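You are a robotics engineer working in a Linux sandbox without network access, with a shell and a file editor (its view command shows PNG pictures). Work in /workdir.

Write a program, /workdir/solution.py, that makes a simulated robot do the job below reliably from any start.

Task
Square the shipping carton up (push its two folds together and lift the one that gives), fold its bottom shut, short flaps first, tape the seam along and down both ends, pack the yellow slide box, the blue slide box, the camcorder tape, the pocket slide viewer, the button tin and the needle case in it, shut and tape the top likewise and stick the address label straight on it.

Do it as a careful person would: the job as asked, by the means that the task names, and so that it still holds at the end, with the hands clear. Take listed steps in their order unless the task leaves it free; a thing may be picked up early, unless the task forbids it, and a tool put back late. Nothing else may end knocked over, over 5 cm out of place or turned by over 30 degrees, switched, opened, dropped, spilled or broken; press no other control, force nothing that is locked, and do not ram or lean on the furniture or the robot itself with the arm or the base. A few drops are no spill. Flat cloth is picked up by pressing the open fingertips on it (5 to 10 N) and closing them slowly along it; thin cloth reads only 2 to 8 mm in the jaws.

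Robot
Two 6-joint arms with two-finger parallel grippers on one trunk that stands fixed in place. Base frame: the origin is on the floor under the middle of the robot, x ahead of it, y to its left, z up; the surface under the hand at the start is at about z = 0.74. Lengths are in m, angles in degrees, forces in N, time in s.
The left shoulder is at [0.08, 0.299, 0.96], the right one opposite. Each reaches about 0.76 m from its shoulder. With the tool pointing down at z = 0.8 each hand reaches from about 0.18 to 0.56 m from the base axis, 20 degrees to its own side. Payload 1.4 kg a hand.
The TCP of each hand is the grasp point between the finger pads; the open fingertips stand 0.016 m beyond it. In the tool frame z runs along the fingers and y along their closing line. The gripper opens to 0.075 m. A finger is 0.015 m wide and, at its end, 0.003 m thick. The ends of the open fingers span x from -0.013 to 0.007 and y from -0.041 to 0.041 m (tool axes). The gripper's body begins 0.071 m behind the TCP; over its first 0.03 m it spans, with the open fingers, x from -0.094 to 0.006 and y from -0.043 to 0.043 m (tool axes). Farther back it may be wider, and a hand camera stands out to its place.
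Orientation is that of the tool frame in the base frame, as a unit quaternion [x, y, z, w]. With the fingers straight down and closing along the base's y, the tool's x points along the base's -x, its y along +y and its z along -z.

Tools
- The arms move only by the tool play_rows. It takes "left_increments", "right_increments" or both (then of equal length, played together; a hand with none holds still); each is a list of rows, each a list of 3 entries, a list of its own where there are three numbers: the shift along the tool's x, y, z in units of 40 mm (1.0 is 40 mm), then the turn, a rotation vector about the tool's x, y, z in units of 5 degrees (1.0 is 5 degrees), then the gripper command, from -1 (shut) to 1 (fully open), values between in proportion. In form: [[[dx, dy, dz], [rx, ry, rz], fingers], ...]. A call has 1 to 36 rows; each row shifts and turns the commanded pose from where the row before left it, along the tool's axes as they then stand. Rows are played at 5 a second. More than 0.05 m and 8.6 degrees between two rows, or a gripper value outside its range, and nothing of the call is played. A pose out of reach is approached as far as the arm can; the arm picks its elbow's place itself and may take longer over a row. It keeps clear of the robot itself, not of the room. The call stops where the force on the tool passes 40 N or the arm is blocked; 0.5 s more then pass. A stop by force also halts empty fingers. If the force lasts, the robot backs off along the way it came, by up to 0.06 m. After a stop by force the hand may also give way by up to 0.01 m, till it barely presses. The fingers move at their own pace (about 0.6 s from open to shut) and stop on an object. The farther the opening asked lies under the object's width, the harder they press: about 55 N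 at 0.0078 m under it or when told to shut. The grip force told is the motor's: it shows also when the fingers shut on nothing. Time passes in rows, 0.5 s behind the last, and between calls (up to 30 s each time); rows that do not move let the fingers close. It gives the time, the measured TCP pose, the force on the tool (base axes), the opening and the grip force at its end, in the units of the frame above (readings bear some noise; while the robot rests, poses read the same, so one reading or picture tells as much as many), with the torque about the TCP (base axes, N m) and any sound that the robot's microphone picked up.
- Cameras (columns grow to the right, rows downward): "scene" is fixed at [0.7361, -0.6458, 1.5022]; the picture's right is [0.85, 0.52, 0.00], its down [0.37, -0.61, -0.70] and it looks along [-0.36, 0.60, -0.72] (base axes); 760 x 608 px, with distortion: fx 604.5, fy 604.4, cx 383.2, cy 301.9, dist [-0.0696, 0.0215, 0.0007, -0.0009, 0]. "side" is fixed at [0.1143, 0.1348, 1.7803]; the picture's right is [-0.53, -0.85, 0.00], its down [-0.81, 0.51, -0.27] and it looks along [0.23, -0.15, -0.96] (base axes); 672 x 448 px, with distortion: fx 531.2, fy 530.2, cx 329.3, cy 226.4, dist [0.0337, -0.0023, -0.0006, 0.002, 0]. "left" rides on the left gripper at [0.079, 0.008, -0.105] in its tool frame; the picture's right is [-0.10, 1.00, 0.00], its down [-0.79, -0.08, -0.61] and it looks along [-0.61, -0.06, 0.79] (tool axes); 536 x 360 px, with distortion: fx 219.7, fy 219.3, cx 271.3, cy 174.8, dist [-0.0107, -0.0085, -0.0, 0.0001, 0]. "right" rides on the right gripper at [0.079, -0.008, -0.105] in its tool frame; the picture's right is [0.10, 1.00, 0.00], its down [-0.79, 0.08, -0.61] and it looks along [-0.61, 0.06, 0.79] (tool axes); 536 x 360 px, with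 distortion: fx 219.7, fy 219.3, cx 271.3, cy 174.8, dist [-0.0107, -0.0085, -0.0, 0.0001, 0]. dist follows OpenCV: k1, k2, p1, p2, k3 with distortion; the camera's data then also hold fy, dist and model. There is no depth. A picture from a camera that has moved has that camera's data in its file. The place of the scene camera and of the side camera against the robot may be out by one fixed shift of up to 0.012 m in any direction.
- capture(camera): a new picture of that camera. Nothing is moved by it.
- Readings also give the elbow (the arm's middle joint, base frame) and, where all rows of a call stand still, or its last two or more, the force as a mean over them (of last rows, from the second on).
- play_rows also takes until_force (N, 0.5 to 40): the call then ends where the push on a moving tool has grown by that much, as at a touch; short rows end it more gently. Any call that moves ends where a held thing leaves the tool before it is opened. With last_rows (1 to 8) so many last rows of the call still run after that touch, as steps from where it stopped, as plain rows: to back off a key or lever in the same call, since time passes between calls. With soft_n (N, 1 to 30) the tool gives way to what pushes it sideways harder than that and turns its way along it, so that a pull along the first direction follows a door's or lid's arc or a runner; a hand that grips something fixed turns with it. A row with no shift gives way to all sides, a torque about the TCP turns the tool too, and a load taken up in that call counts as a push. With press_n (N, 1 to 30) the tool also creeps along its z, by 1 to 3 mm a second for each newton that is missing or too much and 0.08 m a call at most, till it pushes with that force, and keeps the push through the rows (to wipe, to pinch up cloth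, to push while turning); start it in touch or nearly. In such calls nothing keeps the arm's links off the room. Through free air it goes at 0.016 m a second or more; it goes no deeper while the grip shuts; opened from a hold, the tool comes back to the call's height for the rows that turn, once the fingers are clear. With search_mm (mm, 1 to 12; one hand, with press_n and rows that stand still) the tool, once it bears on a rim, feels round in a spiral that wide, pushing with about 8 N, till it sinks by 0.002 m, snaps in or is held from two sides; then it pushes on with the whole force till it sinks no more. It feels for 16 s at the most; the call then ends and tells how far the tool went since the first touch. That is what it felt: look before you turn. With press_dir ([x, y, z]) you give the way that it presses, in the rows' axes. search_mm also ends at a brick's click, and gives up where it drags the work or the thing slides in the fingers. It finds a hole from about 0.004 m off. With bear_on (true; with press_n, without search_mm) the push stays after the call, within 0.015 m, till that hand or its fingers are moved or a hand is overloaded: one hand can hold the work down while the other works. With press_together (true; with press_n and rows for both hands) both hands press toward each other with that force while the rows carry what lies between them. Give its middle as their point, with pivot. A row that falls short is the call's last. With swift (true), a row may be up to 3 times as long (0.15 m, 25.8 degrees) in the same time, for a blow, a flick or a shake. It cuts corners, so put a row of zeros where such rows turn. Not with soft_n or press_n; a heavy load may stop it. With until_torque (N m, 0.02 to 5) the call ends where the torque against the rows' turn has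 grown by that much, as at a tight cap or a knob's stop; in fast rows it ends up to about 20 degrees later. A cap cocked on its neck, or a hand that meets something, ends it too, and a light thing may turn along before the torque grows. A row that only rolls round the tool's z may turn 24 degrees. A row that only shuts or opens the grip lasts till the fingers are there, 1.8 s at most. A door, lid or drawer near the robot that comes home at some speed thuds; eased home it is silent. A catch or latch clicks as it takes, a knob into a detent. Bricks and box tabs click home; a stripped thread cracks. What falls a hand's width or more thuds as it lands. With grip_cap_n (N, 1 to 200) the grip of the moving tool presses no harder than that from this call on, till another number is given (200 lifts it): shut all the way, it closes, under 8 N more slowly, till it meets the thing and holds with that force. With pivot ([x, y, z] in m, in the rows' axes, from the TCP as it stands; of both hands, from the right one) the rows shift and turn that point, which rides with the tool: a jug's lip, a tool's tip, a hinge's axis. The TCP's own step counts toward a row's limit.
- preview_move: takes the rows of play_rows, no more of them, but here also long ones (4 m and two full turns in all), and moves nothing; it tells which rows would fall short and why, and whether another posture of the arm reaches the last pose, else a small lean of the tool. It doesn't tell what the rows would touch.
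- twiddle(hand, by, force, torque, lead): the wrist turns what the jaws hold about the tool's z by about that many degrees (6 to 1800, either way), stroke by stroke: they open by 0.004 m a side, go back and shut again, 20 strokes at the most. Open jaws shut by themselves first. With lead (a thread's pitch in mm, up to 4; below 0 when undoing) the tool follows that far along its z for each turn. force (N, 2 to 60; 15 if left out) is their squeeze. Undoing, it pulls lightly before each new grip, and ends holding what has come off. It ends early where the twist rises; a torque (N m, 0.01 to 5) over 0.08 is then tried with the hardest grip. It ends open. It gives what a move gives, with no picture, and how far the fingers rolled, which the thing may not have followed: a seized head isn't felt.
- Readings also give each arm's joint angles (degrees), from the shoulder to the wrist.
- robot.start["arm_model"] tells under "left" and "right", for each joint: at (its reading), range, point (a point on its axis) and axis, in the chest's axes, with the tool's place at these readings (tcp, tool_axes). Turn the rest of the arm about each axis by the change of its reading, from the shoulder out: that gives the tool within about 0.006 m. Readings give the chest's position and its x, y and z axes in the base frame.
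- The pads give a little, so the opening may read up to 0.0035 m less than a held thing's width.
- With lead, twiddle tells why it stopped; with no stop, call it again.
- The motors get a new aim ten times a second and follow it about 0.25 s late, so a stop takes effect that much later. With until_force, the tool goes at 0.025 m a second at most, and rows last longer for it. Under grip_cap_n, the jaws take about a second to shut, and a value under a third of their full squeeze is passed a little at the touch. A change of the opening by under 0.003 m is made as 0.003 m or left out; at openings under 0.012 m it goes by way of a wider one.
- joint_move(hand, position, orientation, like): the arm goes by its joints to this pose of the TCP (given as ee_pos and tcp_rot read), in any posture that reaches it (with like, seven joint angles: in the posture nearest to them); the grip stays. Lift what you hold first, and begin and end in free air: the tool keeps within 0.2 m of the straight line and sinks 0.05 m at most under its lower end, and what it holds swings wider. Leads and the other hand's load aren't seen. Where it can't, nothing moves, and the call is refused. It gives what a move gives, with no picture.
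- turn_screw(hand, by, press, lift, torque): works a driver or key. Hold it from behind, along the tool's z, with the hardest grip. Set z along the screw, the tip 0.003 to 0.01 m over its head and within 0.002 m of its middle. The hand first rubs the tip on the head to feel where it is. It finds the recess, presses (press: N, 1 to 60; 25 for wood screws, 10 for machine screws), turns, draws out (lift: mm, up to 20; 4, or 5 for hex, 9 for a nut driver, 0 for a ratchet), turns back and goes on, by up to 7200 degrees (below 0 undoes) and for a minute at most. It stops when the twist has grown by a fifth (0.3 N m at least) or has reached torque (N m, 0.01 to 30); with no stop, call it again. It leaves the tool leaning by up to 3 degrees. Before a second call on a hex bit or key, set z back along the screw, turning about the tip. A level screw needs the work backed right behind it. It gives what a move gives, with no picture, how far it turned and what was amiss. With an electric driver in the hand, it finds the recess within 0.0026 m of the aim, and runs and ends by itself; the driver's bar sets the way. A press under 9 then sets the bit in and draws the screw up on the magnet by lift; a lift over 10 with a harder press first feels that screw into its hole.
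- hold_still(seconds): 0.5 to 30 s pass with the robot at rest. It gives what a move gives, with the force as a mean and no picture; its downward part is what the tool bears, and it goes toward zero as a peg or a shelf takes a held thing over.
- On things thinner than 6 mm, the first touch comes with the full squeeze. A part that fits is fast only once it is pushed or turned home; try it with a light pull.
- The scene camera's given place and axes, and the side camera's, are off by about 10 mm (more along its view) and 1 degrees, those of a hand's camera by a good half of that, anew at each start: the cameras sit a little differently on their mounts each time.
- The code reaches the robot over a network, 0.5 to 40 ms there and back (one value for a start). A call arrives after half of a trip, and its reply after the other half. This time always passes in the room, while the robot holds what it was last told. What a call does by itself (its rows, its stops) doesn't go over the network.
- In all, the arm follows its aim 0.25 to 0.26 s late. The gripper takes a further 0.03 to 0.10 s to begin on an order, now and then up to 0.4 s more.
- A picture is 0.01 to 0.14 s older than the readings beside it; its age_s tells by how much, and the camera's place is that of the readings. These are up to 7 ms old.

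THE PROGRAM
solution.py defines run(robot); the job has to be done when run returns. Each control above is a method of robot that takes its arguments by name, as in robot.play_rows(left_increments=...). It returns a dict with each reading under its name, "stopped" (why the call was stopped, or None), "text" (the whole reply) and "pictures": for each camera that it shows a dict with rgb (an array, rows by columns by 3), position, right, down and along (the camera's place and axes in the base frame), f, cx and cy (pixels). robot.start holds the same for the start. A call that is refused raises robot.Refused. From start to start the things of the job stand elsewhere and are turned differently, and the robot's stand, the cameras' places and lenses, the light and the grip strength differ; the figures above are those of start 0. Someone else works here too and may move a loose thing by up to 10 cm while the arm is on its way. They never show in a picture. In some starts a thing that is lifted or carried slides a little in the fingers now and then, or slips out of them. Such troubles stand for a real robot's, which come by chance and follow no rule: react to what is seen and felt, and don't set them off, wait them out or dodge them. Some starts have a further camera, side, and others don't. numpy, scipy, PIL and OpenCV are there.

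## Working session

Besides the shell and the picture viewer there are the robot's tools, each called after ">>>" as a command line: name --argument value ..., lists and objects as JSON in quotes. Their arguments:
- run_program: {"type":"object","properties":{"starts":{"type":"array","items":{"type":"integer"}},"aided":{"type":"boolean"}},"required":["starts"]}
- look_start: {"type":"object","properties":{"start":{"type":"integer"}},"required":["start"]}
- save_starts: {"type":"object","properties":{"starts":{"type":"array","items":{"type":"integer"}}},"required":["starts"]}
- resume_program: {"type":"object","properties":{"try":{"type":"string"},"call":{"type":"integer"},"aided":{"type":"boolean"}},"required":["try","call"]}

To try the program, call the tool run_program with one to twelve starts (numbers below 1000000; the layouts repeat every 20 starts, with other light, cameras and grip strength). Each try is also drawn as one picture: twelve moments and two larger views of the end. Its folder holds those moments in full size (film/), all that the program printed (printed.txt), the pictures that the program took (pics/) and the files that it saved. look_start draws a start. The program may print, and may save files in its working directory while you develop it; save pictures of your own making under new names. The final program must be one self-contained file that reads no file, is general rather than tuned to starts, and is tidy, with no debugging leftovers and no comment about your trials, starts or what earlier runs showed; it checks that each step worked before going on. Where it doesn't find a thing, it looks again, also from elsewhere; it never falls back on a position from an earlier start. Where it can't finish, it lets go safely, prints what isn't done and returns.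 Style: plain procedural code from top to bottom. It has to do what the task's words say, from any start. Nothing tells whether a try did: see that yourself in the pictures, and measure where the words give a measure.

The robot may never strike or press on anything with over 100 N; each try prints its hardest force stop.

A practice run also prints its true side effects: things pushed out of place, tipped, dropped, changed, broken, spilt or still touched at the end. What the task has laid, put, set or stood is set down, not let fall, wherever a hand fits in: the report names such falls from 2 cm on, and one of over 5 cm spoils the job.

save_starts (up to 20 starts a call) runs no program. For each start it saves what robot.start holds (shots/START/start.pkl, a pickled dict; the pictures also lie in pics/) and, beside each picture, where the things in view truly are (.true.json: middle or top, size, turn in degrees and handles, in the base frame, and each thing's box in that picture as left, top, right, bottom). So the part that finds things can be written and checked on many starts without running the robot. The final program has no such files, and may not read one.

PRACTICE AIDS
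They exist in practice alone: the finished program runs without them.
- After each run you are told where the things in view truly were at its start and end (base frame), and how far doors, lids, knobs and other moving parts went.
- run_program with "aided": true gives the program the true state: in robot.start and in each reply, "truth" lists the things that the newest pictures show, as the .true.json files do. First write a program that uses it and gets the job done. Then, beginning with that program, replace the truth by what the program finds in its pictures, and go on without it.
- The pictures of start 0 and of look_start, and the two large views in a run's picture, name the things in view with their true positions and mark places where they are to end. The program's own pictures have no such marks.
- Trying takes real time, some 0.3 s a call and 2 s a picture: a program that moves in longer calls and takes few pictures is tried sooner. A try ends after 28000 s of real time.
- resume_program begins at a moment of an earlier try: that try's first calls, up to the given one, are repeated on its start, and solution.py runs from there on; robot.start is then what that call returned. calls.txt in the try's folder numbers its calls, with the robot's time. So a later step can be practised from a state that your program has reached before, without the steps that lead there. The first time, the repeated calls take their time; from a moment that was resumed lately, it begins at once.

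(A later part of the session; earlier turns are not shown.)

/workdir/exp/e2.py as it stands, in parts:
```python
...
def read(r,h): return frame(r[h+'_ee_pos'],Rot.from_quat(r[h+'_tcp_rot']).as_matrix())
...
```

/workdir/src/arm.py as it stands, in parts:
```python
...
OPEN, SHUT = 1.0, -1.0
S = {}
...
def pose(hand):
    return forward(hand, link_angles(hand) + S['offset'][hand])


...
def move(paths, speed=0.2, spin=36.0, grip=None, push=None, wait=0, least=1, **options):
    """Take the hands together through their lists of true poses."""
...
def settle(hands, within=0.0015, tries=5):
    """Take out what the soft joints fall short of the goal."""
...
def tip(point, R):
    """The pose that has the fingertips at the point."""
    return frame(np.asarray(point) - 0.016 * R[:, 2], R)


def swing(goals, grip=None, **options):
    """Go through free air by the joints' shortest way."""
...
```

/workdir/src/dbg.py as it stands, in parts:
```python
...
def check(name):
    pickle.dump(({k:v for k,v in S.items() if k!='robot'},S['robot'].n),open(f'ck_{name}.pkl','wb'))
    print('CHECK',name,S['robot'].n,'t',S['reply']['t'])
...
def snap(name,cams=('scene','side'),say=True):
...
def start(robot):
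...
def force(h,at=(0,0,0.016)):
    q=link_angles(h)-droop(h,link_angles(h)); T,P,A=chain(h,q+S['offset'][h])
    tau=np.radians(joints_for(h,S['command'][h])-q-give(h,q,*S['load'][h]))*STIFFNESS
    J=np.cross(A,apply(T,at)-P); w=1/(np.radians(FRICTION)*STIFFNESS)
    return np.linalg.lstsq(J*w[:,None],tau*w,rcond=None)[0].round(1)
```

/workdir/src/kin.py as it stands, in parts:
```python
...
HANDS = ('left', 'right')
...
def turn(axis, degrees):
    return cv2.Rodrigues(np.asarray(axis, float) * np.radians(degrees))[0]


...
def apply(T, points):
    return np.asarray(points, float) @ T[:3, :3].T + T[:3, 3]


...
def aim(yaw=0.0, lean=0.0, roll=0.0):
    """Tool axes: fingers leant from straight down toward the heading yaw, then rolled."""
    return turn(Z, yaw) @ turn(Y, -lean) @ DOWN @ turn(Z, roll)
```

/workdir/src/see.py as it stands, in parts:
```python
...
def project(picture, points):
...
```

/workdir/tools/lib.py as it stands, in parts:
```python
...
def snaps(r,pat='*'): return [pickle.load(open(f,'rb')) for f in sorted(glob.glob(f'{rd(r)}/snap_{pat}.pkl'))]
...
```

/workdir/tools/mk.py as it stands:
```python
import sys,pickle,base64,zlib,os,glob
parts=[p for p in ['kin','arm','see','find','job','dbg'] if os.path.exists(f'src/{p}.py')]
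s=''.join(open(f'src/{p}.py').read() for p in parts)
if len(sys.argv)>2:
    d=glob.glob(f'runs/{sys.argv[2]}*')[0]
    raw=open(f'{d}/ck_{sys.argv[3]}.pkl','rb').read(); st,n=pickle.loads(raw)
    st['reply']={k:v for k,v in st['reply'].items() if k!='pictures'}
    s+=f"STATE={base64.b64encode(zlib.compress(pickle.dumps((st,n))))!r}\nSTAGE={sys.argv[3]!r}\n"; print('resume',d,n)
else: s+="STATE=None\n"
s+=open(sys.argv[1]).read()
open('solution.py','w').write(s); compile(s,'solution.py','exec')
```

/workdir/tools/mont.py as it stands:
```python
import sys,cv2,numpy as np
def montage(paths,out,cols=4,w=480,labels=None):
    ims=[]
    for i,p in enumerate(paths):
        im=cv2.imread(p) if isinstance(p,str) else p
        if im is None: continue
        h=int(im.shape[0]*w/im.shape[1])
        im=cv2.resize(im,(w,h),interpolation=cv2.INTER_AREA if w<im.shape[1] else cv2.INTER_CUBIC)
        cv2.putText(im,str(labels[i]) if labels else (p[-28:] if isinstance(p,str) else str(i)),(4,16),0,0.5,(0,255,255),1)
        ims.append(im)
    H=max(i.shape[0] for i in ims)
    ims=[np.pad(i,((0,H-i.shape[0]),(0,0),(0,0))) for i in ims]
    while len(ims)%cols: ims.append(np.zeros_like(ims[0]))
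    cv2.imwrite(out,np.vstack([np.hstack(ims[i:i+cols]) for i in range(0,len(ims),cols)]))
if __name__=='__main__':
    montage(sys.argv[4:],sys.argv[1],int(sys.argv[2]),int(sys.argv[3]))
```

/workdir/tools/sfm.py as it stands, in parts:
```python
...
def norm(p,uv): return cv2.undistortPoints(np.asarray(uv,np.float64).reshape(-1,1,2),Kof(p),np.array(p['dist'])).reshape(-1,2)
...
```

View /workdir/v/m.png

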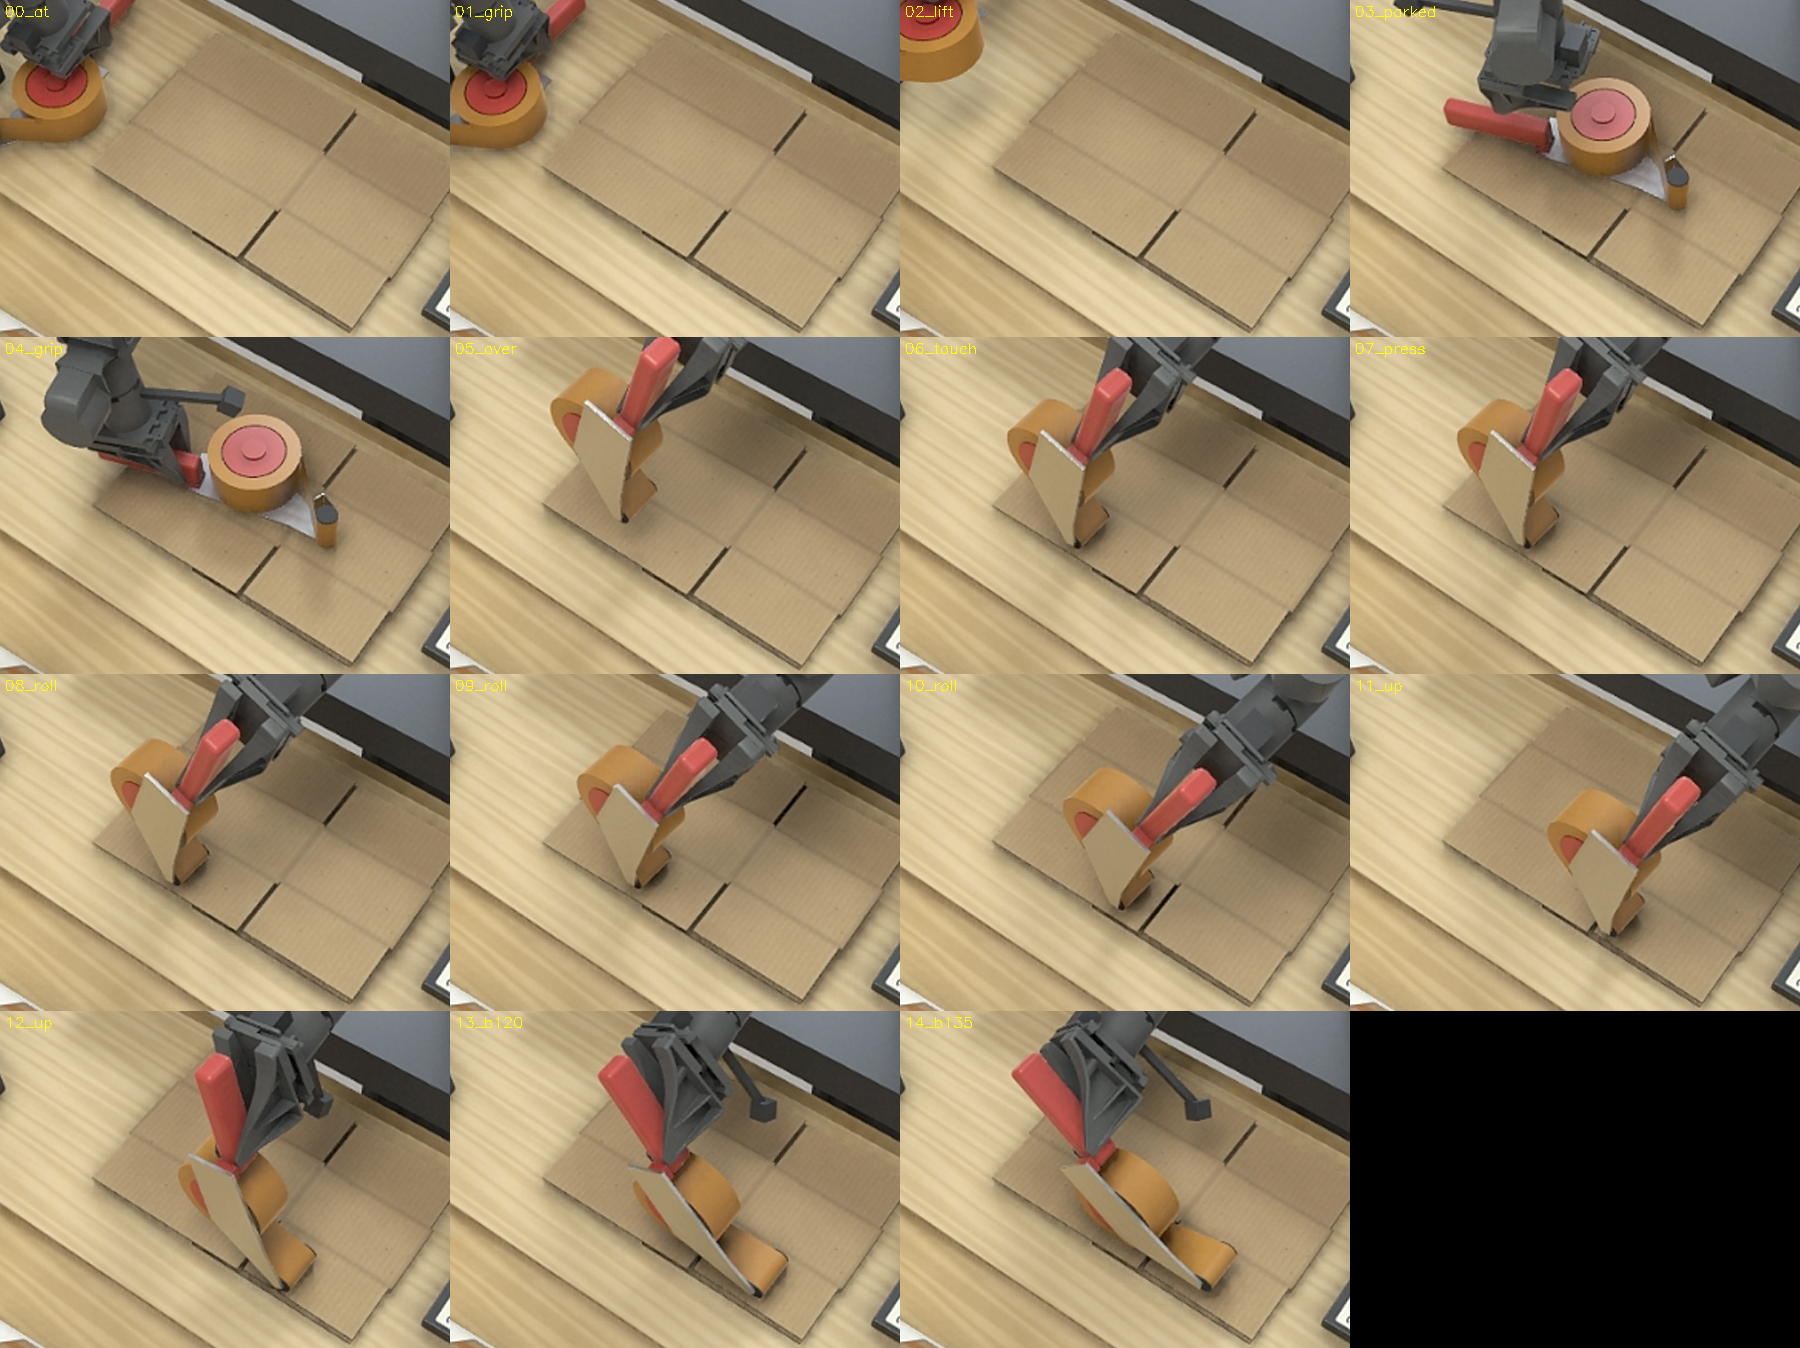

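```bash
cd /workdir && cat > /tmp/a.py <<'E'
exec(open('/workdir/tools/lib.py').read())
ims=[];labs=[]
def crop(p,c,r,w=600):
    u=project(p,np.array(c)); k=w/(2*r*p['f']/np.linalg.norm(c-p['T'][:3,3]))
    return cv2.warpAffine(p['rgb'][...,::-1],np.array([[k,0,w/2-k*u[0]],[0,k,w*3/8-k*u[1]]]),(w,w*3//4),flags=cv2.INTER_CUBIC)
for pat,c in (('03*',(0.313,0.0,0.79)),('04*',(0.313,0.0,0.79)),('05*',(0.403,-0.104,0.86)),('10*',(0.404,-0.037,0.80)),('13*',(0.396,0.04,0.80))):
    for p in snaps('017',pat)[0][0]:
        ims.append(crop(p,c,0.1)); labs.append(pat+p['name'])
montage(ims[:9],'/workdir/v/m.png',3,600,labs)
E
python3 /tmp/a.py
```

```text
(no output)
```

View /workdir/v/m.png

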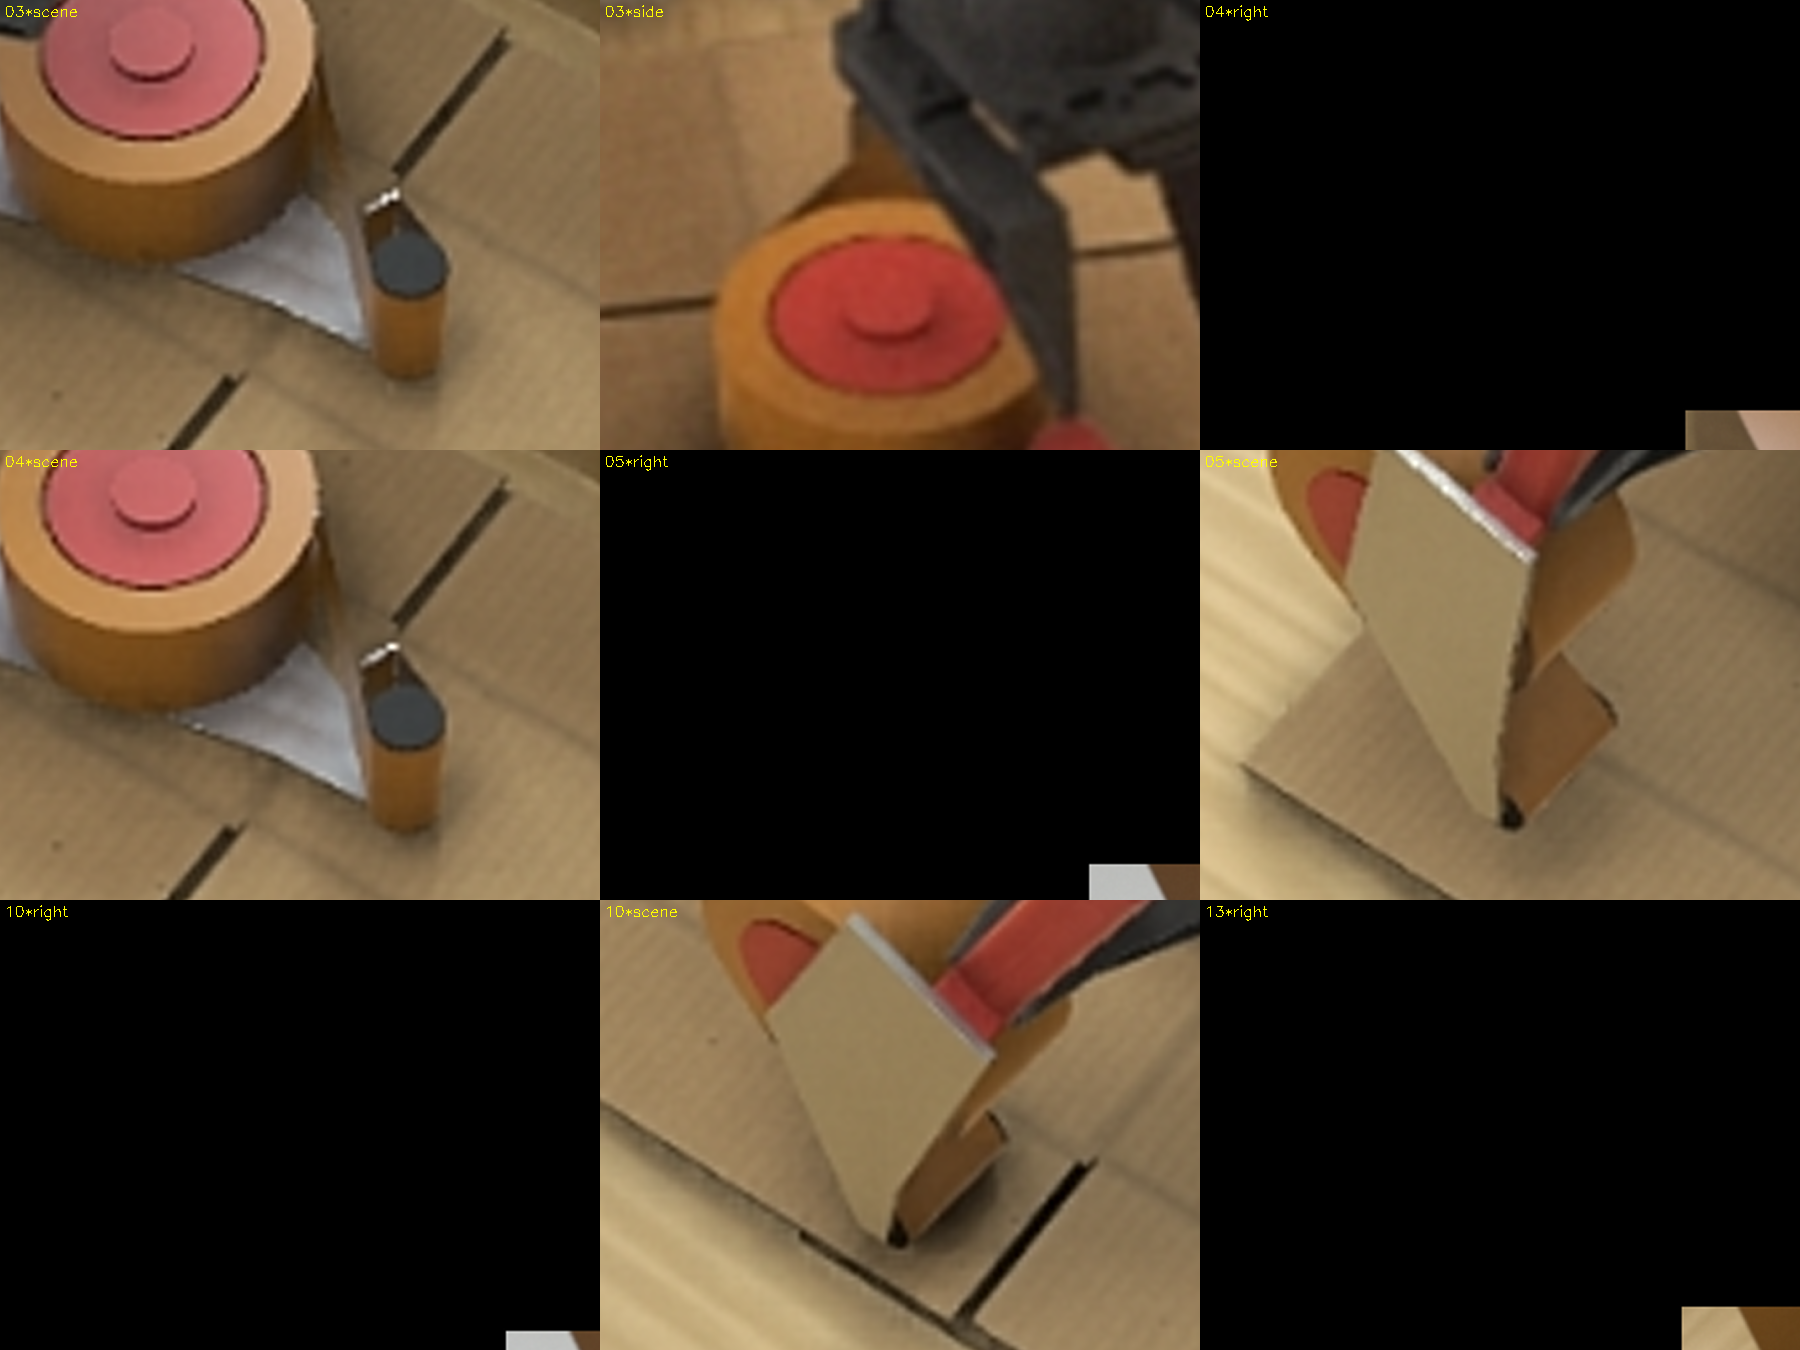

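```bash
cd /workdir && ls exp runs; cat exp/e7.py; for r in 011 012 013; do echo == $r; cat runs/$r*/printed.txt | cut -c1-170 | tail -22; done
```

```text
exp:
e2.py
e3.py
e4.py
e5.py
e6.py
e7.py
e8.py
e9.py

runs:
002_start0
003_start0
003_start1
003_start5
004_start1
005_start14
006_start14
007_start14
008_start14
009_start14
010_start14
011_start14
012_start14
013_start14
014_start14
015_start14
016_start14
017_start14
import re
def rows_to(h,poses):
    out=[]; C=S['command'][h]
    for T in poses:
        st=inverse(C)@T; out.append([(st[:3,3]/0.04).tolist(),(rotvec(st[:3,:3])/5).tolist(),S['grip'][h]]); C=T
    return out
def prev(h,poses): return S['robot'].r.preview_move(**{h+'_increments':rows_to(h,poses)})
def jm(h,T):
    S['reply']=S['robot'].joint_move(hand=h,position=T[:3,3].tolist(),orientation=Rot.from_matrix(T[:3,:3]).as_quat().tolist(),like=S['reply'][h+'_joint angles']); S['command'][h]=T
    print('jm',S['reply']['t'],(joints_for(h,T)-joints_of(S['reply'],h)).round(2),[l for l in S['reply']['text'].split('\n') if ':' not in l[:22]])
def run(robot):
    start(robot); h='right'
    print(S['reply']['t']); jm(h,S['command'][h]); jm(h,shifted(S['command'][h],0.03,0,-0.02))
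    fingers(h,SHUT); fingers('left',SHUT)
    r=prev(h,[frame([0.25,-0.3,0.78],aim(0,25))]); print({k:v for k,v in r.items()})
    def ok(T):
        A=shifted(T,0.06,0,0.1)
        t=prev(h,[between(S['command'][h],A,0.5),A,shifted(T,0.06,0,0),shifted(T,0.02,0,0),T])['text']; return 'row 5' not in t and 'rows' not in t.split('short')[0][:0] and 'short' not in t, t
    log=[]
    for y,z,yaw,lean,roll in ((-0.3,0.77,0,0,0),(-0.3,0.77,0,25,0),(-0.1,0.77,0,0,0),(-0.1,0.77,0,25,0),(-0.1,0.77,0,45,0),(-0.1,0.77,90,0,0),(-0.1,0.77,150,0,0),(-0.1,0.80,0,0,0),(-0.1,0.83,0,0,0),(-0.1,0.86,0,0,0),(0.0,0.77,45,45,0),(0.0,0.77,45,45,90),(0.0,0.77,45,45,-90),(-0.5,0.77,0,0,0),(0.0,0.95,0,20,0),(0.0,0.77,90,0,0)):
        lo,hi=0.1,0.38; why=''
        for i in range(7):
            x=(lo+hi)/2; g,t=ok(frame([x,y,z],aim(yaw,lean,roll)))
            if g: hi=x
            else: lo=x; why=t
        T=frame([hi,y,z],aim(yaw,lean,roll)); log.append((T,why))
        print(y,z,yaw,lean,roll,'x',round(hi,3),'cam',apply(T,[0.079,-0.008,-0.105]),'q',joints_for(h,T).round(),why[:170].replace('\n',' '))
    pickle.dump(log,open('log.pkl','wb'))
    go(h,frame([0.30,-0.3,0.80],aim(0,35))); print(S['reply']['text'][-420:],S['reply']['text'][:300])
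== 011
3 lift2 [0.307, 0.047, 0.751] -88.0 0 ftf=0 ltf=0 rbf=0 rw=2 bbf=0 bw=178 lw=2
    left [0.434 0.055 0.762] err [ 0.4  2.8 -6.1] [0.2 0.1 0.3] F [2.9, 0.0, 15.5] w 0.0
    right [ 0.276 -0.219  0.769] err [-4.5  6.4  1.4] [ 1.8  1.4 -0.1] F [-0.1, -0.5, -0.2] w 0.0
4 lift5 [0.307, 0.048, 0.751] -88.0 0 ftf=0 ltf=0 rw=2 rbf=0 bw=178 bbf=0
    left [0.434 0.055 0.762] err [ 0.4  2.8 -6.1] [0.2 0.1 0.3] F [1.2, -1.1, 14.4] w 0.0
    right [ 0.281 -0.216  0.781] err [1.2 8.4 5.7] [2.6 0.3 0. ] F [-0.3, -0.9, -1.6] w 0.0
5 lift10 [0.307, 0.048, 0.751] -88.0 0 ftf=0 ltf=0 rw=2 rbf=0 bw=178 bbf=0
    left [0.434 0.055 0.762] err [ 0.4  2.8 -6.1] [0.2 0.1 0.3] F [3.2, -1.1, 14.3] w 0.0
    right [ 0.284 -0.213  0.796] err [3.6 9.5 7.8] [ 2.8 -0.1  0.2] F [0.1, 1.0, -1.5] w 0.0
6 lift20 [0.307, 0.048, 0.751] -88.0 0 ftf=0 ltf=0 rw=2 rbf=0 bw=178 bbf=0 lw=2
    left [0.434 0.055 0.762] err [ 0.4  2.8 -6.1] [0.2 0.1 0.3] F [4.1, -1.5, 14.7] w 0.0
    right [ 0.284 -0.206  0.822] err [3.3 9.8 8.7] [ 3.  -0.3  0.3] F [-1.3, 0.1, -1.1] w 0.0
7 lift30 [0.307, 0.048, 0.751] -88.0 0 ftf=0 ltf=0 rw=2 rbf=0 bw=178 lw=2 bbf=0
    left [0.434 0.055 0.762] err [ 0.4  2.8 -6.1] [0.2 0.1 0.3] F [2.5, -0.7, 15.1] w 0.0
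    right [ 0.283 -0.195  0.846] err [ 3.  10.3  9.1] [ 3.3 -0.4  0.4] F [0.4, 0.2, -2.1] w 0.0
CHECK open 76 t 85.5
8 back20 [0.307, 0.048, 0.751] -88.0 0 ftf=0 ltf=0 rbf=0 rw=2 lw=2 bw=178
    right [ 0.279 -0.221  0.818] err [-1.3  2.3  4.2] [1.  0.2 0.4] F [-0.8, 0.9, 0.9] w 0.0
9 back10 [0.307, 0.048, 0.751] -88.0 0 ftf=0 ltf=0 rbf=0 rw=2 lw=2 bw=178
    right [ 0.278 -0.229  0.792] err [-1.7  0.6  3.7] [0.6 0.4 0.2] F [-1.8, 0.0, 1.0] w 0.0
10 back2 [0.307, 0.048, 0.751] -88.0 0 ftf=0 ltf=0 rbf=0 rw=2 lw=2 bw=178
    right [ 0.279 -0.231  0.772] err [-0.7  0.5  4.2] [0.5 0.4 0.2] F [-0.2, 0.0, 1.5] w 0.0
== 012
    left [0.435 0.043 0.766] err [ 1.8  0.7 -2.1] [ 0.1 -0.3  0.4] F [4.2, -1.0, 13.2] w 0.0
1 c [0.311, 0.042, 0.751] -89.0 0 ftf=0 ltf=0 rw=2 rbf=0 bw=178 lw=2
CHECK pin 67 t 80.6
2 lift2 [0.311, 0.042, 0.751] -89.0 0 ftf=0 ltf=0 rw=2 rbf=0 bw=178 rtf=0
    left [0.435 0.043 0.766] err [ 1.9  0.8 -2.1] [ 0.1 -0.3  0.4] F [3.1, -0.7, 12.3] w 0.0
    right [ 0.299 -0.219  0.768] err [9.2 3.9 4.9] [ 1.1 -1.3 -0. ] F [-2.8, -6.1, 4.4] w 0.0
3 lift5 [0.311, 0.042, 0.755] -89.0 2 ftf=0 ltf=0 rw=2 rbf=0 bw=178 rtf=0
    left [0.435 0.043 0.766] err [ 2.   0.9 -2. ] [ 0.1 -0.3  0.4] F [3.9, -0.7, 14.2] w 0.0
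    right [ 0.3   -0.219  0.773] err [10.3  3.7  2.7] [ 0.8 -1.  -0. ] F [-1.8, -2.6, -2.8] w 0.0
4 lift10 [0.312, 0.042, 0.768] -89.0 8 ftf=0 ltf=0 rw=2 rbf=0 bw=178 rtf=0
    left [0.436 0.043 0.766] err [ 3.1  1.2 -2. ] [ 0.3 -0.6  0.4] F [3.5, -1.5, 13.3] w 0.0
    right [ 0.302 -0.218  0.788] err [12.1  2.5  4.3] [ 0.6 -1.4 -0. ] F [0.0, -5.3, -3.2] w 0.0
5 lift20 [0.317, 0.044, 0.79] -90.0 19 ftf=0 ltf=0 rw=2 rbf=0 bw=178 rtf=0
    left [0.437 0.043 0.766] err [ 3.9  1.3 -2.2] [ 0.4 -0.8  0.4] F [3.1, -0.5, 11.9] w 0.0
    right [ 0.306 -0.216  0.814] err [16.2 -1.9  5.3] [-0.4 -2.6 -0.2] F [-0.9, -5.0, -1.9] w 0.0
6 lift30 [0.308, 0.057, 0.751] -91.0 0 ftf=0 ltf=0 rw=2 bw=178 rtf=0 btf=0
    left [0.437 0.045 0.763] err [ 3.5  2.6 -5.6] [ 0.6 -0.9  0.4] F [1.5, -0.3, 12.8] w 0.0
    right [ 0.317 -0.187  0.846] err [26.3 16.3 13.2] [ 3.6 -4.7  0.1] F [0.5, -1.4, -0.9] w 0.0
CHECK open 77 t 87.5
7 back20 [0.308, 0.057, 0.751] -91.0 0 ftf=0 ltf=0 rw=2 rbf=0 btf=0
8 back10 [0.308, 0.057, 0.751] -91.0 0 ftf=0 ltf=0 rw=2 rbf=0 btf=0
9 back2 [0.308, 0.057, 0.751] -91.0 0 ftf=0 ltf=0 rw=2 rbf=0 bw=178
== 013
    right [ 0.445 -0.129  0.764] err [11.3 -1.3 -3.4] [ 0.7 -2.2 -0.3] F [3.8, -0.1, 0.3] w 0.0
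2 lift10 [0.311, 0.042, 0.751] -90.0 0 btf=-3 lw=2 ltf=0 ftf=0 lbf=0 rw=2
    right [ 0.441 -0.131  0.771] err [ 7.8 -3.  -8. ] [ 0.1 -1.5 -0.5] F [1.9, -0.5, -3.1] w 0.0
3 lift20 [0.311, 0.042, 0.751] -91.0 0 btf=-1 lw=2 ltf=0 ftf=0 rw=2 bw=178
    right [ 0.429 -0.131  0.786] err [-1.2 -3.1 -4.1] [-0.6  0.2 -0.2] F [1.1, 0.7, 0.0] w 0.0
4 lift30 [0.311, 0.042, 0.751] -91.0 0 btf=-1 lw=2 ltf=0 ftf=0 rw=2 bw=178
    right [ 0.423 -0.131  0.797] err [-2.2 -2.8 -4.4] [-0.5  0.4 -0.3] F [2.0, 2.2, -0.3] w 0.0
5 lift45 [0.311, 0.042, 0.751] -91.0 0 btf=-1 lw=2 ltf=0 ftf=0 rw=2 bw=178
    right [ 0.412 -0.131  0.81 ] err [-2.3 -3.1 -4.8] [-0.6  0.4 -0.2] F [2.2, 1.4, -1.3] w 0.0
6 lift60 [0.311, 0.042, 0.751] -91.0 0 lw=2 btf=-1 ltf=0 ftf=0 bw=178 rw=2
    right [ 0.398 -0.131  0.821] err [-2.5 -2.5 -4.5] [-0.5  0.5 -0.1] F [2.0, 0.3, -1.2] w 0.0
CHECK flap 74 t 79.3
7 lift75 [0.311, 0.042, 0.751] -91.0 0 lw=2 ltf=0 btf=-1 bw=178 rw=2 ftf=0
    right [ 0.38  -0.13   0.827] err [-0.6 -2.  -3.9] [-0.3  0.5  0. ] F [2.4, 0.7, -0.5] w 0.0
8 lift90 [0.311, 0.042, 0.751] -91.0 0 lw=2 ltf=0 btf=-1 bw=178 rw=2 ftf=0
    right [ 0.366 -0.131  0.832] err [-0.1 -2.7 -4.2] [-0.2  0.4 -0.1] F [1.9, 1.2, -0.9] w 0.0
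9 lift100 [0.311, 0.042, 0.751] -91.0 0 lw=2 ltf=0 btf=-1 bw=178 rw=2 ftf=0
    right [ 0.355 -0.13   0.832] err [-0.8 -1.7 -4.3] [-0.3  0.4 -0. ] F [1.5, 0.7, -0.2] w 0.0
10 back [0.311, 0.041, 0.751] -91.0 0 lw=2 ltf=0 btf=-1 ftf=0 lbf=0 fbf=0
11 back [0.311, 0.041, 0.751] -90.0 0 lw=2 ltf=0 ftf=0 lbf=0 btf=-1 fbf=0 bw=178
12 back [0.311, 0.041, 0.751] -90.0 0 lw=2 ltf=0 ftf=0 lbf=0 btf=-1 fbf=0 bw=178
CHECK end 92 t 88.8
```

```bash
cd /workdir && tail -n 42 runs/012*/solution.py | cut -c1-220 | grep -v STATE; cat runs/00[6789]*/printed.txt runs/010*/printed.txt | cut -c1-150 | head -70
```

```text
    pickle.dump((out,T,{h:pose(h) for h in HANDS},{k:v for k,v in S['reply'].items() if k not in('pictures','truth')}),open(f'snap_{NSNAP[0]:02d}_{name}.pkl','wb'))
    if say:
        c=T.get('shipping carton',{})
        print(NSNAP[0],name,c.get('centre'),c.get('yaw'),c.get('tilt'),' '.join(''.join(w[0] for w in n.split()[2:])+'=%d'%t['now'] for n,t in T.items() if 'now' in t))
    NSNAP[0]+=1
    return T
def tell(*hands):
    for h in hands:
        P=pose(h); G=S['goal'][h]
        print('   ',h,P[:3,3],'err',((P[:3,3]-G[:3,3])*1000).round(1),rotvec(P[:3,:3]@G[:3,:3].T).round(1),'F',S['reply'][h+'_ft_force'],'w',width(h))
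def start(robot):
        begin(Counter(robot,0)); S['truth0']={t['name']:t for t in robot.start.get('truth',[])}
        return None
    begin(robot); S.update(st); S['robot']=Counter(robot,n)
    S.setdefault('push',{h:np.zeros(3) for h in HANDS})
    return STAGE
STAGE='cal'
def run(robot):
    start(robot)
    S.setdefault('load',{h:(np.zeros(3),np.zeros(3)) for h in HANDS})
    cx,cy,_=S['truth0']['shipping carton']['centre']
    RL=aim(10,0); RR=turn(X,8)@aim(0,10)
    xr=cx-0.02; yl=cy-0.0
    def L(x,z): return tip([x+0.006,yl,z],RL)
    swing({'left':L(cx+0.145,0.80),'right':tip([xr,cy-0.272,0.83],RR)},grip={'left':SHUT,'right':SHUT})
    move({'left':L(cx+0.130,0.76),'right':tip([xr,cy-0.272,0.752],RR)},speed=0.08); settle(HANDS,0.001); tell(*HANDS)
    move({'left':L(cx+0.126,0.7565)},speed=0.02); settle(['left'],0.001); tell('left')
    move({'left':L(cx+0.116,0.7565)},speed=0.02); settle(['left'],0.001); tell('left')
    snap('b',['left','scene'])
    move({'left':L(cx+0.114,0.7525)},speed=0.02,push={'left':[0,0,-15]},least=5); tell('left')
    snap('c',['left','scene'])
    check('pin')
    for a in (2,5,10,20,30):
        c,s=np.cos(np.radians(a)),np.sin(np.radians(a))
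        move({'right':tip([xr,cy-0.113-0.15*c,0.742+0.15*s],RR)},speed=0.04,push={'right':[2,4,0]},least=4); snap('lift%d'%a,['scene']); tell('left','right')
    check('open')
    for a in (20,10,2):
        c,s=np.cos(np.radians(a)),np.sin(np.radians(a))
        move({'right':tip([xr,cy-0.12-0.15*c,0.747+0.15*s],RR)},speed=0.04,least=4); snap('back%d'%a,['scene'])
0 slid [0.321, 0.064, 0.751] -91.0 0 rw=2 rbf=0 lw=2 lbf=0 bw=178 bbf=0 fbf=0
  TXT 68 right hand out of reach, approached as far as the arm can: row 1 (row 1: the arm would meet the robot's body; short by 0.013 m and 3.0 degree
    left [0.285 0.193 0.763] err [3.1 0.1 0.1] [-0.  -0.2  0.4] F [0.1, 0.5, -0.6] w 0.0
    right [ 0.291 -0.21   0.773] err [8.6 4.  7.9] [ 1.8 -2.5  0.8] F [-0.3, 1.8, 15.3] w 0.0
1 push [0.317, 0.044, 0.751] -89.0 0 rbf=0 rw=2 lw=2 bbf=0 lbf=0 bw=178 fbf=0
    left [0.279 0.165 0.778] err [ -3.1 -21.   14.1] [-6.7  1.1 -0.9] F [-0.2, 0.2, -0.8] w 0.0
    right [ 0.281 -0.188  0.777] err [-1.4 19.2 12.5] [ 6.2  0.3 -0.1] F [-0.7, 0.1, 4.6] w 0.0
2 push [0.317, 0.044, 0.751] -89.0 0 rbf=0 bbf=0 lw=2 lbf=0 rw=2 bw=178 fbf=0
    left [0.272 0.136 0.807] err [-10.4 -49.6  43.3] [-18.2   3.6  -2.3] F [0.5, 1.2, -1.0] w 0.0
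    right [ 0.26  -0.158  0.803] err [-22.1  49.   37.9] [17.5  7.  -0.1] F [0.0, -0.6, 1.4] w 0.0
    left [0.283 0.192 0.763] err [ 0.5 -0.3 -0.7] [ 0.1 -0.1  0.2] F [0.9, -0.7, 1.5] w 0.0
    right [ 0.28  -0.213  0.769] err [-2.5  1.6  2.6] [ 0.6  1.  -0.3] F [-2.4, 1.6, 4.6] w 0.0
3 push [0.309, 0.036, 0.751] -82.0 0 rbf=0 rw=2 bbf=0 lw=2 bw=178 lbf=0 ltf=0
    left [0.274 0.169 0.772] err [ -8.1 -16.4   9. ] [-5.1  1.5 -0.5] F [1.6, 0.5, 1.4] w 0.0
    right [ 0.286 -0.197  0.774] err [3.5 9.9 8.2] [ 2.7 -1.4  0.3] F [0.8, -1.8, 1.0] w 0.0
4 push [0.308, 0.036, 0.751] -82.0 0 rbf=0 bbf=0 rw=2 lw=2 bw=178 lbf=0 fbf=0
    left [0.266 0.14  0.801] err [-16.5 -45.6  37.4] [-16.6   4.1  -2. ] F [0.2, 0.7, 1.5] w 0.0
    right [ 0.277 -0.165  0.801] err [-5.1 41.8 34.6] [14.6  0.7  1.3] F [-0.2, -0.5, 0.5] w 0.0
    left [0.284 0.194 0.763] err [ 2.3  1.4 -0.7] [ 0.1 -0.7  0.1] F [1.8, 1.3, 0.9] w 0.0
    right [ 0.289 -0.216  0.77 ] err [ 7.  -1.4  2. ] [-0.3 -2.   0.5] F [0.7, -1.5, 14.9] w 0.0
5 push [0.314, 0.034, 0.754] -86.0 2 rbf=0 rw=2 bbf=0 lw=2 bw=178 lbf=0 ltf=0
    left [0.279 0.169 0.776] err [ -3.6 -17.1  12.2] [-5.7  0.1 -0.9] F [0.5, 0.6, -0.3] w 0.0
    right [ 0.275 -0.194  0.771] err [-6.8 13.1  3.4] [3.7 1.3 0.1] F [0.4, 0.1, 0.3] w 0.0
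6 push [0.315, 0.035, 0.751] -86.0 0 rbf=0 bbf=0 rw=2 lw=2 bw=178 lbf=0 fbf=0
    left [0.268 0.138 0.804] err [-13.9 -47.5  40.9] [-17.2   3.2  -2.5] F [0.0, -0.5, -0.6] w 0.0
    right [ 0.263 -0.164  0.796] err [-18.9  43.6  28.6] [15.1  5.2  0.7] F [0.4, 0.5, 0.5] w 0.0
    left [0.284 0.194 0.763] err [ 1.4  1.4 -0.7] [ 0.2 -0.1  0. ] F [0.1, -0.5, 0.8] w 0.0
    right [ 0.281 -0.217  0.77 ] err [-0.8 -2.4  0.6] [-0.6  0.5 -0.1] F [0.4, -0.1, 4.8] w 0.0
7 push [0.316, 0.022, 0.751] -83.0 0 rbf=0 bbf=0 rw=2 bw=178 lw=2 lbf=0 ltf=0
    left [0.275 0.168 0.776] err [ -7.1 -17.2  12.2] [-6.3  1.6 -0.3] F [0.4, -0.6, 1.8] w 0.0
    right [ 0.282 -0.197  0.776] err [ 0.  10.5  6.5] [ 2.6 -1.4  0.9] F [-0.5, -0.5, 0.8] w 0.0
8 push [0.316, 0.022, 0.751] -83.0 0 rbf=0 bbf=0 rw=2 bw=178 lw=2 lbf=0 fbf=0
    left [0.267 0.14  0.805] err [-15.6 -46.   41.2] [-17.8   4.2  -2. ] F [0.5, 0.6, -0.4] w 0.0
    right [ 0.271 -0.164  0.801] err [-10.9  43.   32. ] [14.6  1.7  1.8] F [-1.2, -0.3, 0.3] w 0.0
    left [0.285 0.194 0.763] err [ 3.   1.4 -0.8] [ 0.1 -0.7  0.2] F [2.1, 0.0, 0.8] w 0.0
    right [ 0.286 -0.216  0.77 ] err [ 4.  -1.6 -0.4] [-0.5 -1.2  0.2] F [-2.4, 0.5, 10.0] w 0.0
9 push [0.319, 0.018, 0.751] -85.0 0 rbf=0 bbf=0 rw=2 bw=178 lw=2 lbf=0
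    left [0.276 0.168 0.774] err [ -6.  -17.6  10.9] [-5.1  0.8 -0.6] F [0.1, 1.1, -0.1] w 0.0
    right [ 0.275 -0.194  0.775] err [-6.9 13.4  4.2] [3.9 1.1 0.5] F [0.1, -0.4, 0.4] w 0.0
10 push [0.319, 0.018, 0.751] -85.0 0 rbf=0 bbf=0 bw=178 rw=2 lw=2 lbf=0 fbf=0
    left [0.266 0.14  0.803] err [-15.9 -45.9  39.5] [-16.6   3.8  -2.2] F [0.0, -0.2, 0.8] w 0.0
    right [ 0.264 -0.162  0.803] err [-17.9  45.4  32.1] [15.7  4.6  1.2] F [0.3, -0.3, -0.4] w 0.0
CHECK sq 110 t 136.4
Traceback (most recent call last):
  File "solution.py", line 517, in run
    swing({'left':L(cx+0.135,0.80),'right':tip([xr,cy-0.272,0.83],RR)},grip={'left':SHUT,'right':SHUT})
    ~~~~~^^^^^^^^^^^^^^^^^^^^^^^^^^^^^^^^^^^^^^^^^^^^^^^^^^^^^^^^^^^^^^^^^^^^^^^^^^^^^^^^^^^^^^^^^^^^^^
  File "solution.py", line 275, in swing
    return move({h: [forward(h, q) for q in np.linspace(a, b, count + 1)[1:]] for h, (a, b) in paths.items()},
  File "solution.py", line 213, in move
    raise Failed(f'the {h} arm cannot reach a pose on its way (joints {q.round()})')
<run_path>.Failed: the left arm cannot reach a pose on its way (joints [-32.  80. -76.  90.  -2. -32.])
    left [0.454 0.053 0.768] err [-0.4  1.3 -4.7] [ 0.2  0.3 -0.2] F [2.0, -1.5, -0.1] w 0.0
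    right [ 0.349 -0.239  0.765] err [-3.1 -4.5 -2.9] [-0.6  0.7 -0.5] F [1.3, 0.5, 2.2] w 0.0
0 a [0.313, 0.042, 0.751] -90.0 0 ftf=0 ltf=0 rw=2 rtf=0 bw=178 btf=0
    left [0.436 0.056 0.767] err [ 2.2  4.2 -5.3] [-0.2 -0.1 -0.1] F [2.7, -1.1, -0.8] w 0.0
1 b [0.309, 0.042, 0.751] -88.0 0 ftf=0 ltf=0 rw=2 rtf=0 lw=2 bw=178
    left [0.435 0.056 0.762] err [ 1.   4.5 -6.1] [ 0.2 -0.2  0.2] F [0.3, -0.2, 14.6] w 0.0
2 c [0.308, 0.042, 0.751] -88.0 0 ftf=0 ltf=0 rw=2 rtf=0 lw=2 bw=178
CHECK pin 64 t 77.2
3 lift2 [0.308, 0.042, 0.751] -88.0 0 ftf=0 ltf=0 rw=2 rtf=0 bw=178 lw=2
    left [0.435 0.056 0.762] err [ 1.   4.5 -6.1] [ 0.2 -0.2  0.2] F [0.1, -0.3, 14.2] w 0.0
    right [ 0.345 -0.226  0.765] err [-7.3 -1.  -2.3] [-0.5  1.8 -0.2] F [-1.9, -0.4, 1.3] w 0.0
4 lift5 [0.308, 0.042, 0.751] -88.0 0 ftf=0 ltf=0 rw=2 rtf=0 bw=178 lw=2
    left [0.435 0.056 0.762] err [ 1.   4.5 -6.1] [ 0.2 -0.2  0.2] F [0.7, 0.8, 13.9] w 0.0
```

```bash
cd /workdir && cat > exp/e10.py <<'E'
def tf(*hands):
    print('     ',*[f"{h[0]} tip {apply(pose(h),[0,0,0.016])} e{((pose(h)[:3,3]-S['goal'][h][:3,3])*1000).round()} f{force(h)} F{S['reply'][h+'_ft_force']}" for h in hands])
def run(robot):
    start(robot)
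    cx,cy,_=S['truth0']['shipping carton']['centre']
    RL=aim(10,0); RR=turn(X,10)@aim(0,5)
    xr=cx+0.105; yl=cy-0.02
    def L(x,z): return tip([x+0.006,yl,z],RL)
    swing({'left':L(cx+0.145,0.80),'right':tip([xr,cy-0.266,0.83],RR)},grip={'left':SHUT,'right':SHUT})
    move({'left':L(cx+0.130,0.76),'right':tip([xr,cy-0.266,0.752],RR)},speed=0.08); settle(HANDS,0.001)
    move({'left':L(cx+0.126,0.7565)},speed=0.02); settle(['left'],0.001)
    move({'left':L(cx+0.117,0.7565)},speed=0.02); settle(['left'],0.001)
    move({'left':L(cx+0.115,0.7525)},speed=0.02,push={'left':[0,0,-20]},least=5); tf(*HANDS)
    snap('c',['left','scene'])
    check('pin')
    for a in (2,6,10,15,20,30,40,50):
        c,s=np.cos(np.radians(a)),np.sin(np.radians(a))
        move({'right':tip([xr,cy-0.113-0.147*c,0.744+0.147*s],RR),'left':S['goal']['left']},speed=0.04,push={'right':[0,9,0 if a<3 else 1.5],'left':[-2,-3,-20]},least=4); snap('lift%d'%a,['scene']); tf(*HANDS)
    check('open')
    for a in (40,30,20,10):
        c,s=np.cos(np.radians(a)),np.sin(np.radians(a))
        move({'right':tip([xr,cy-0.115-0.15*c,0.744+0.15*s],RR)},speed=0.04,least=4); snap('back%d'%a,['scene']); tf('right')
    check('back')
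E
python3 tools/mk.py exp/e10.py 005 cal
```

```text
resume runs/005_start14 51
```

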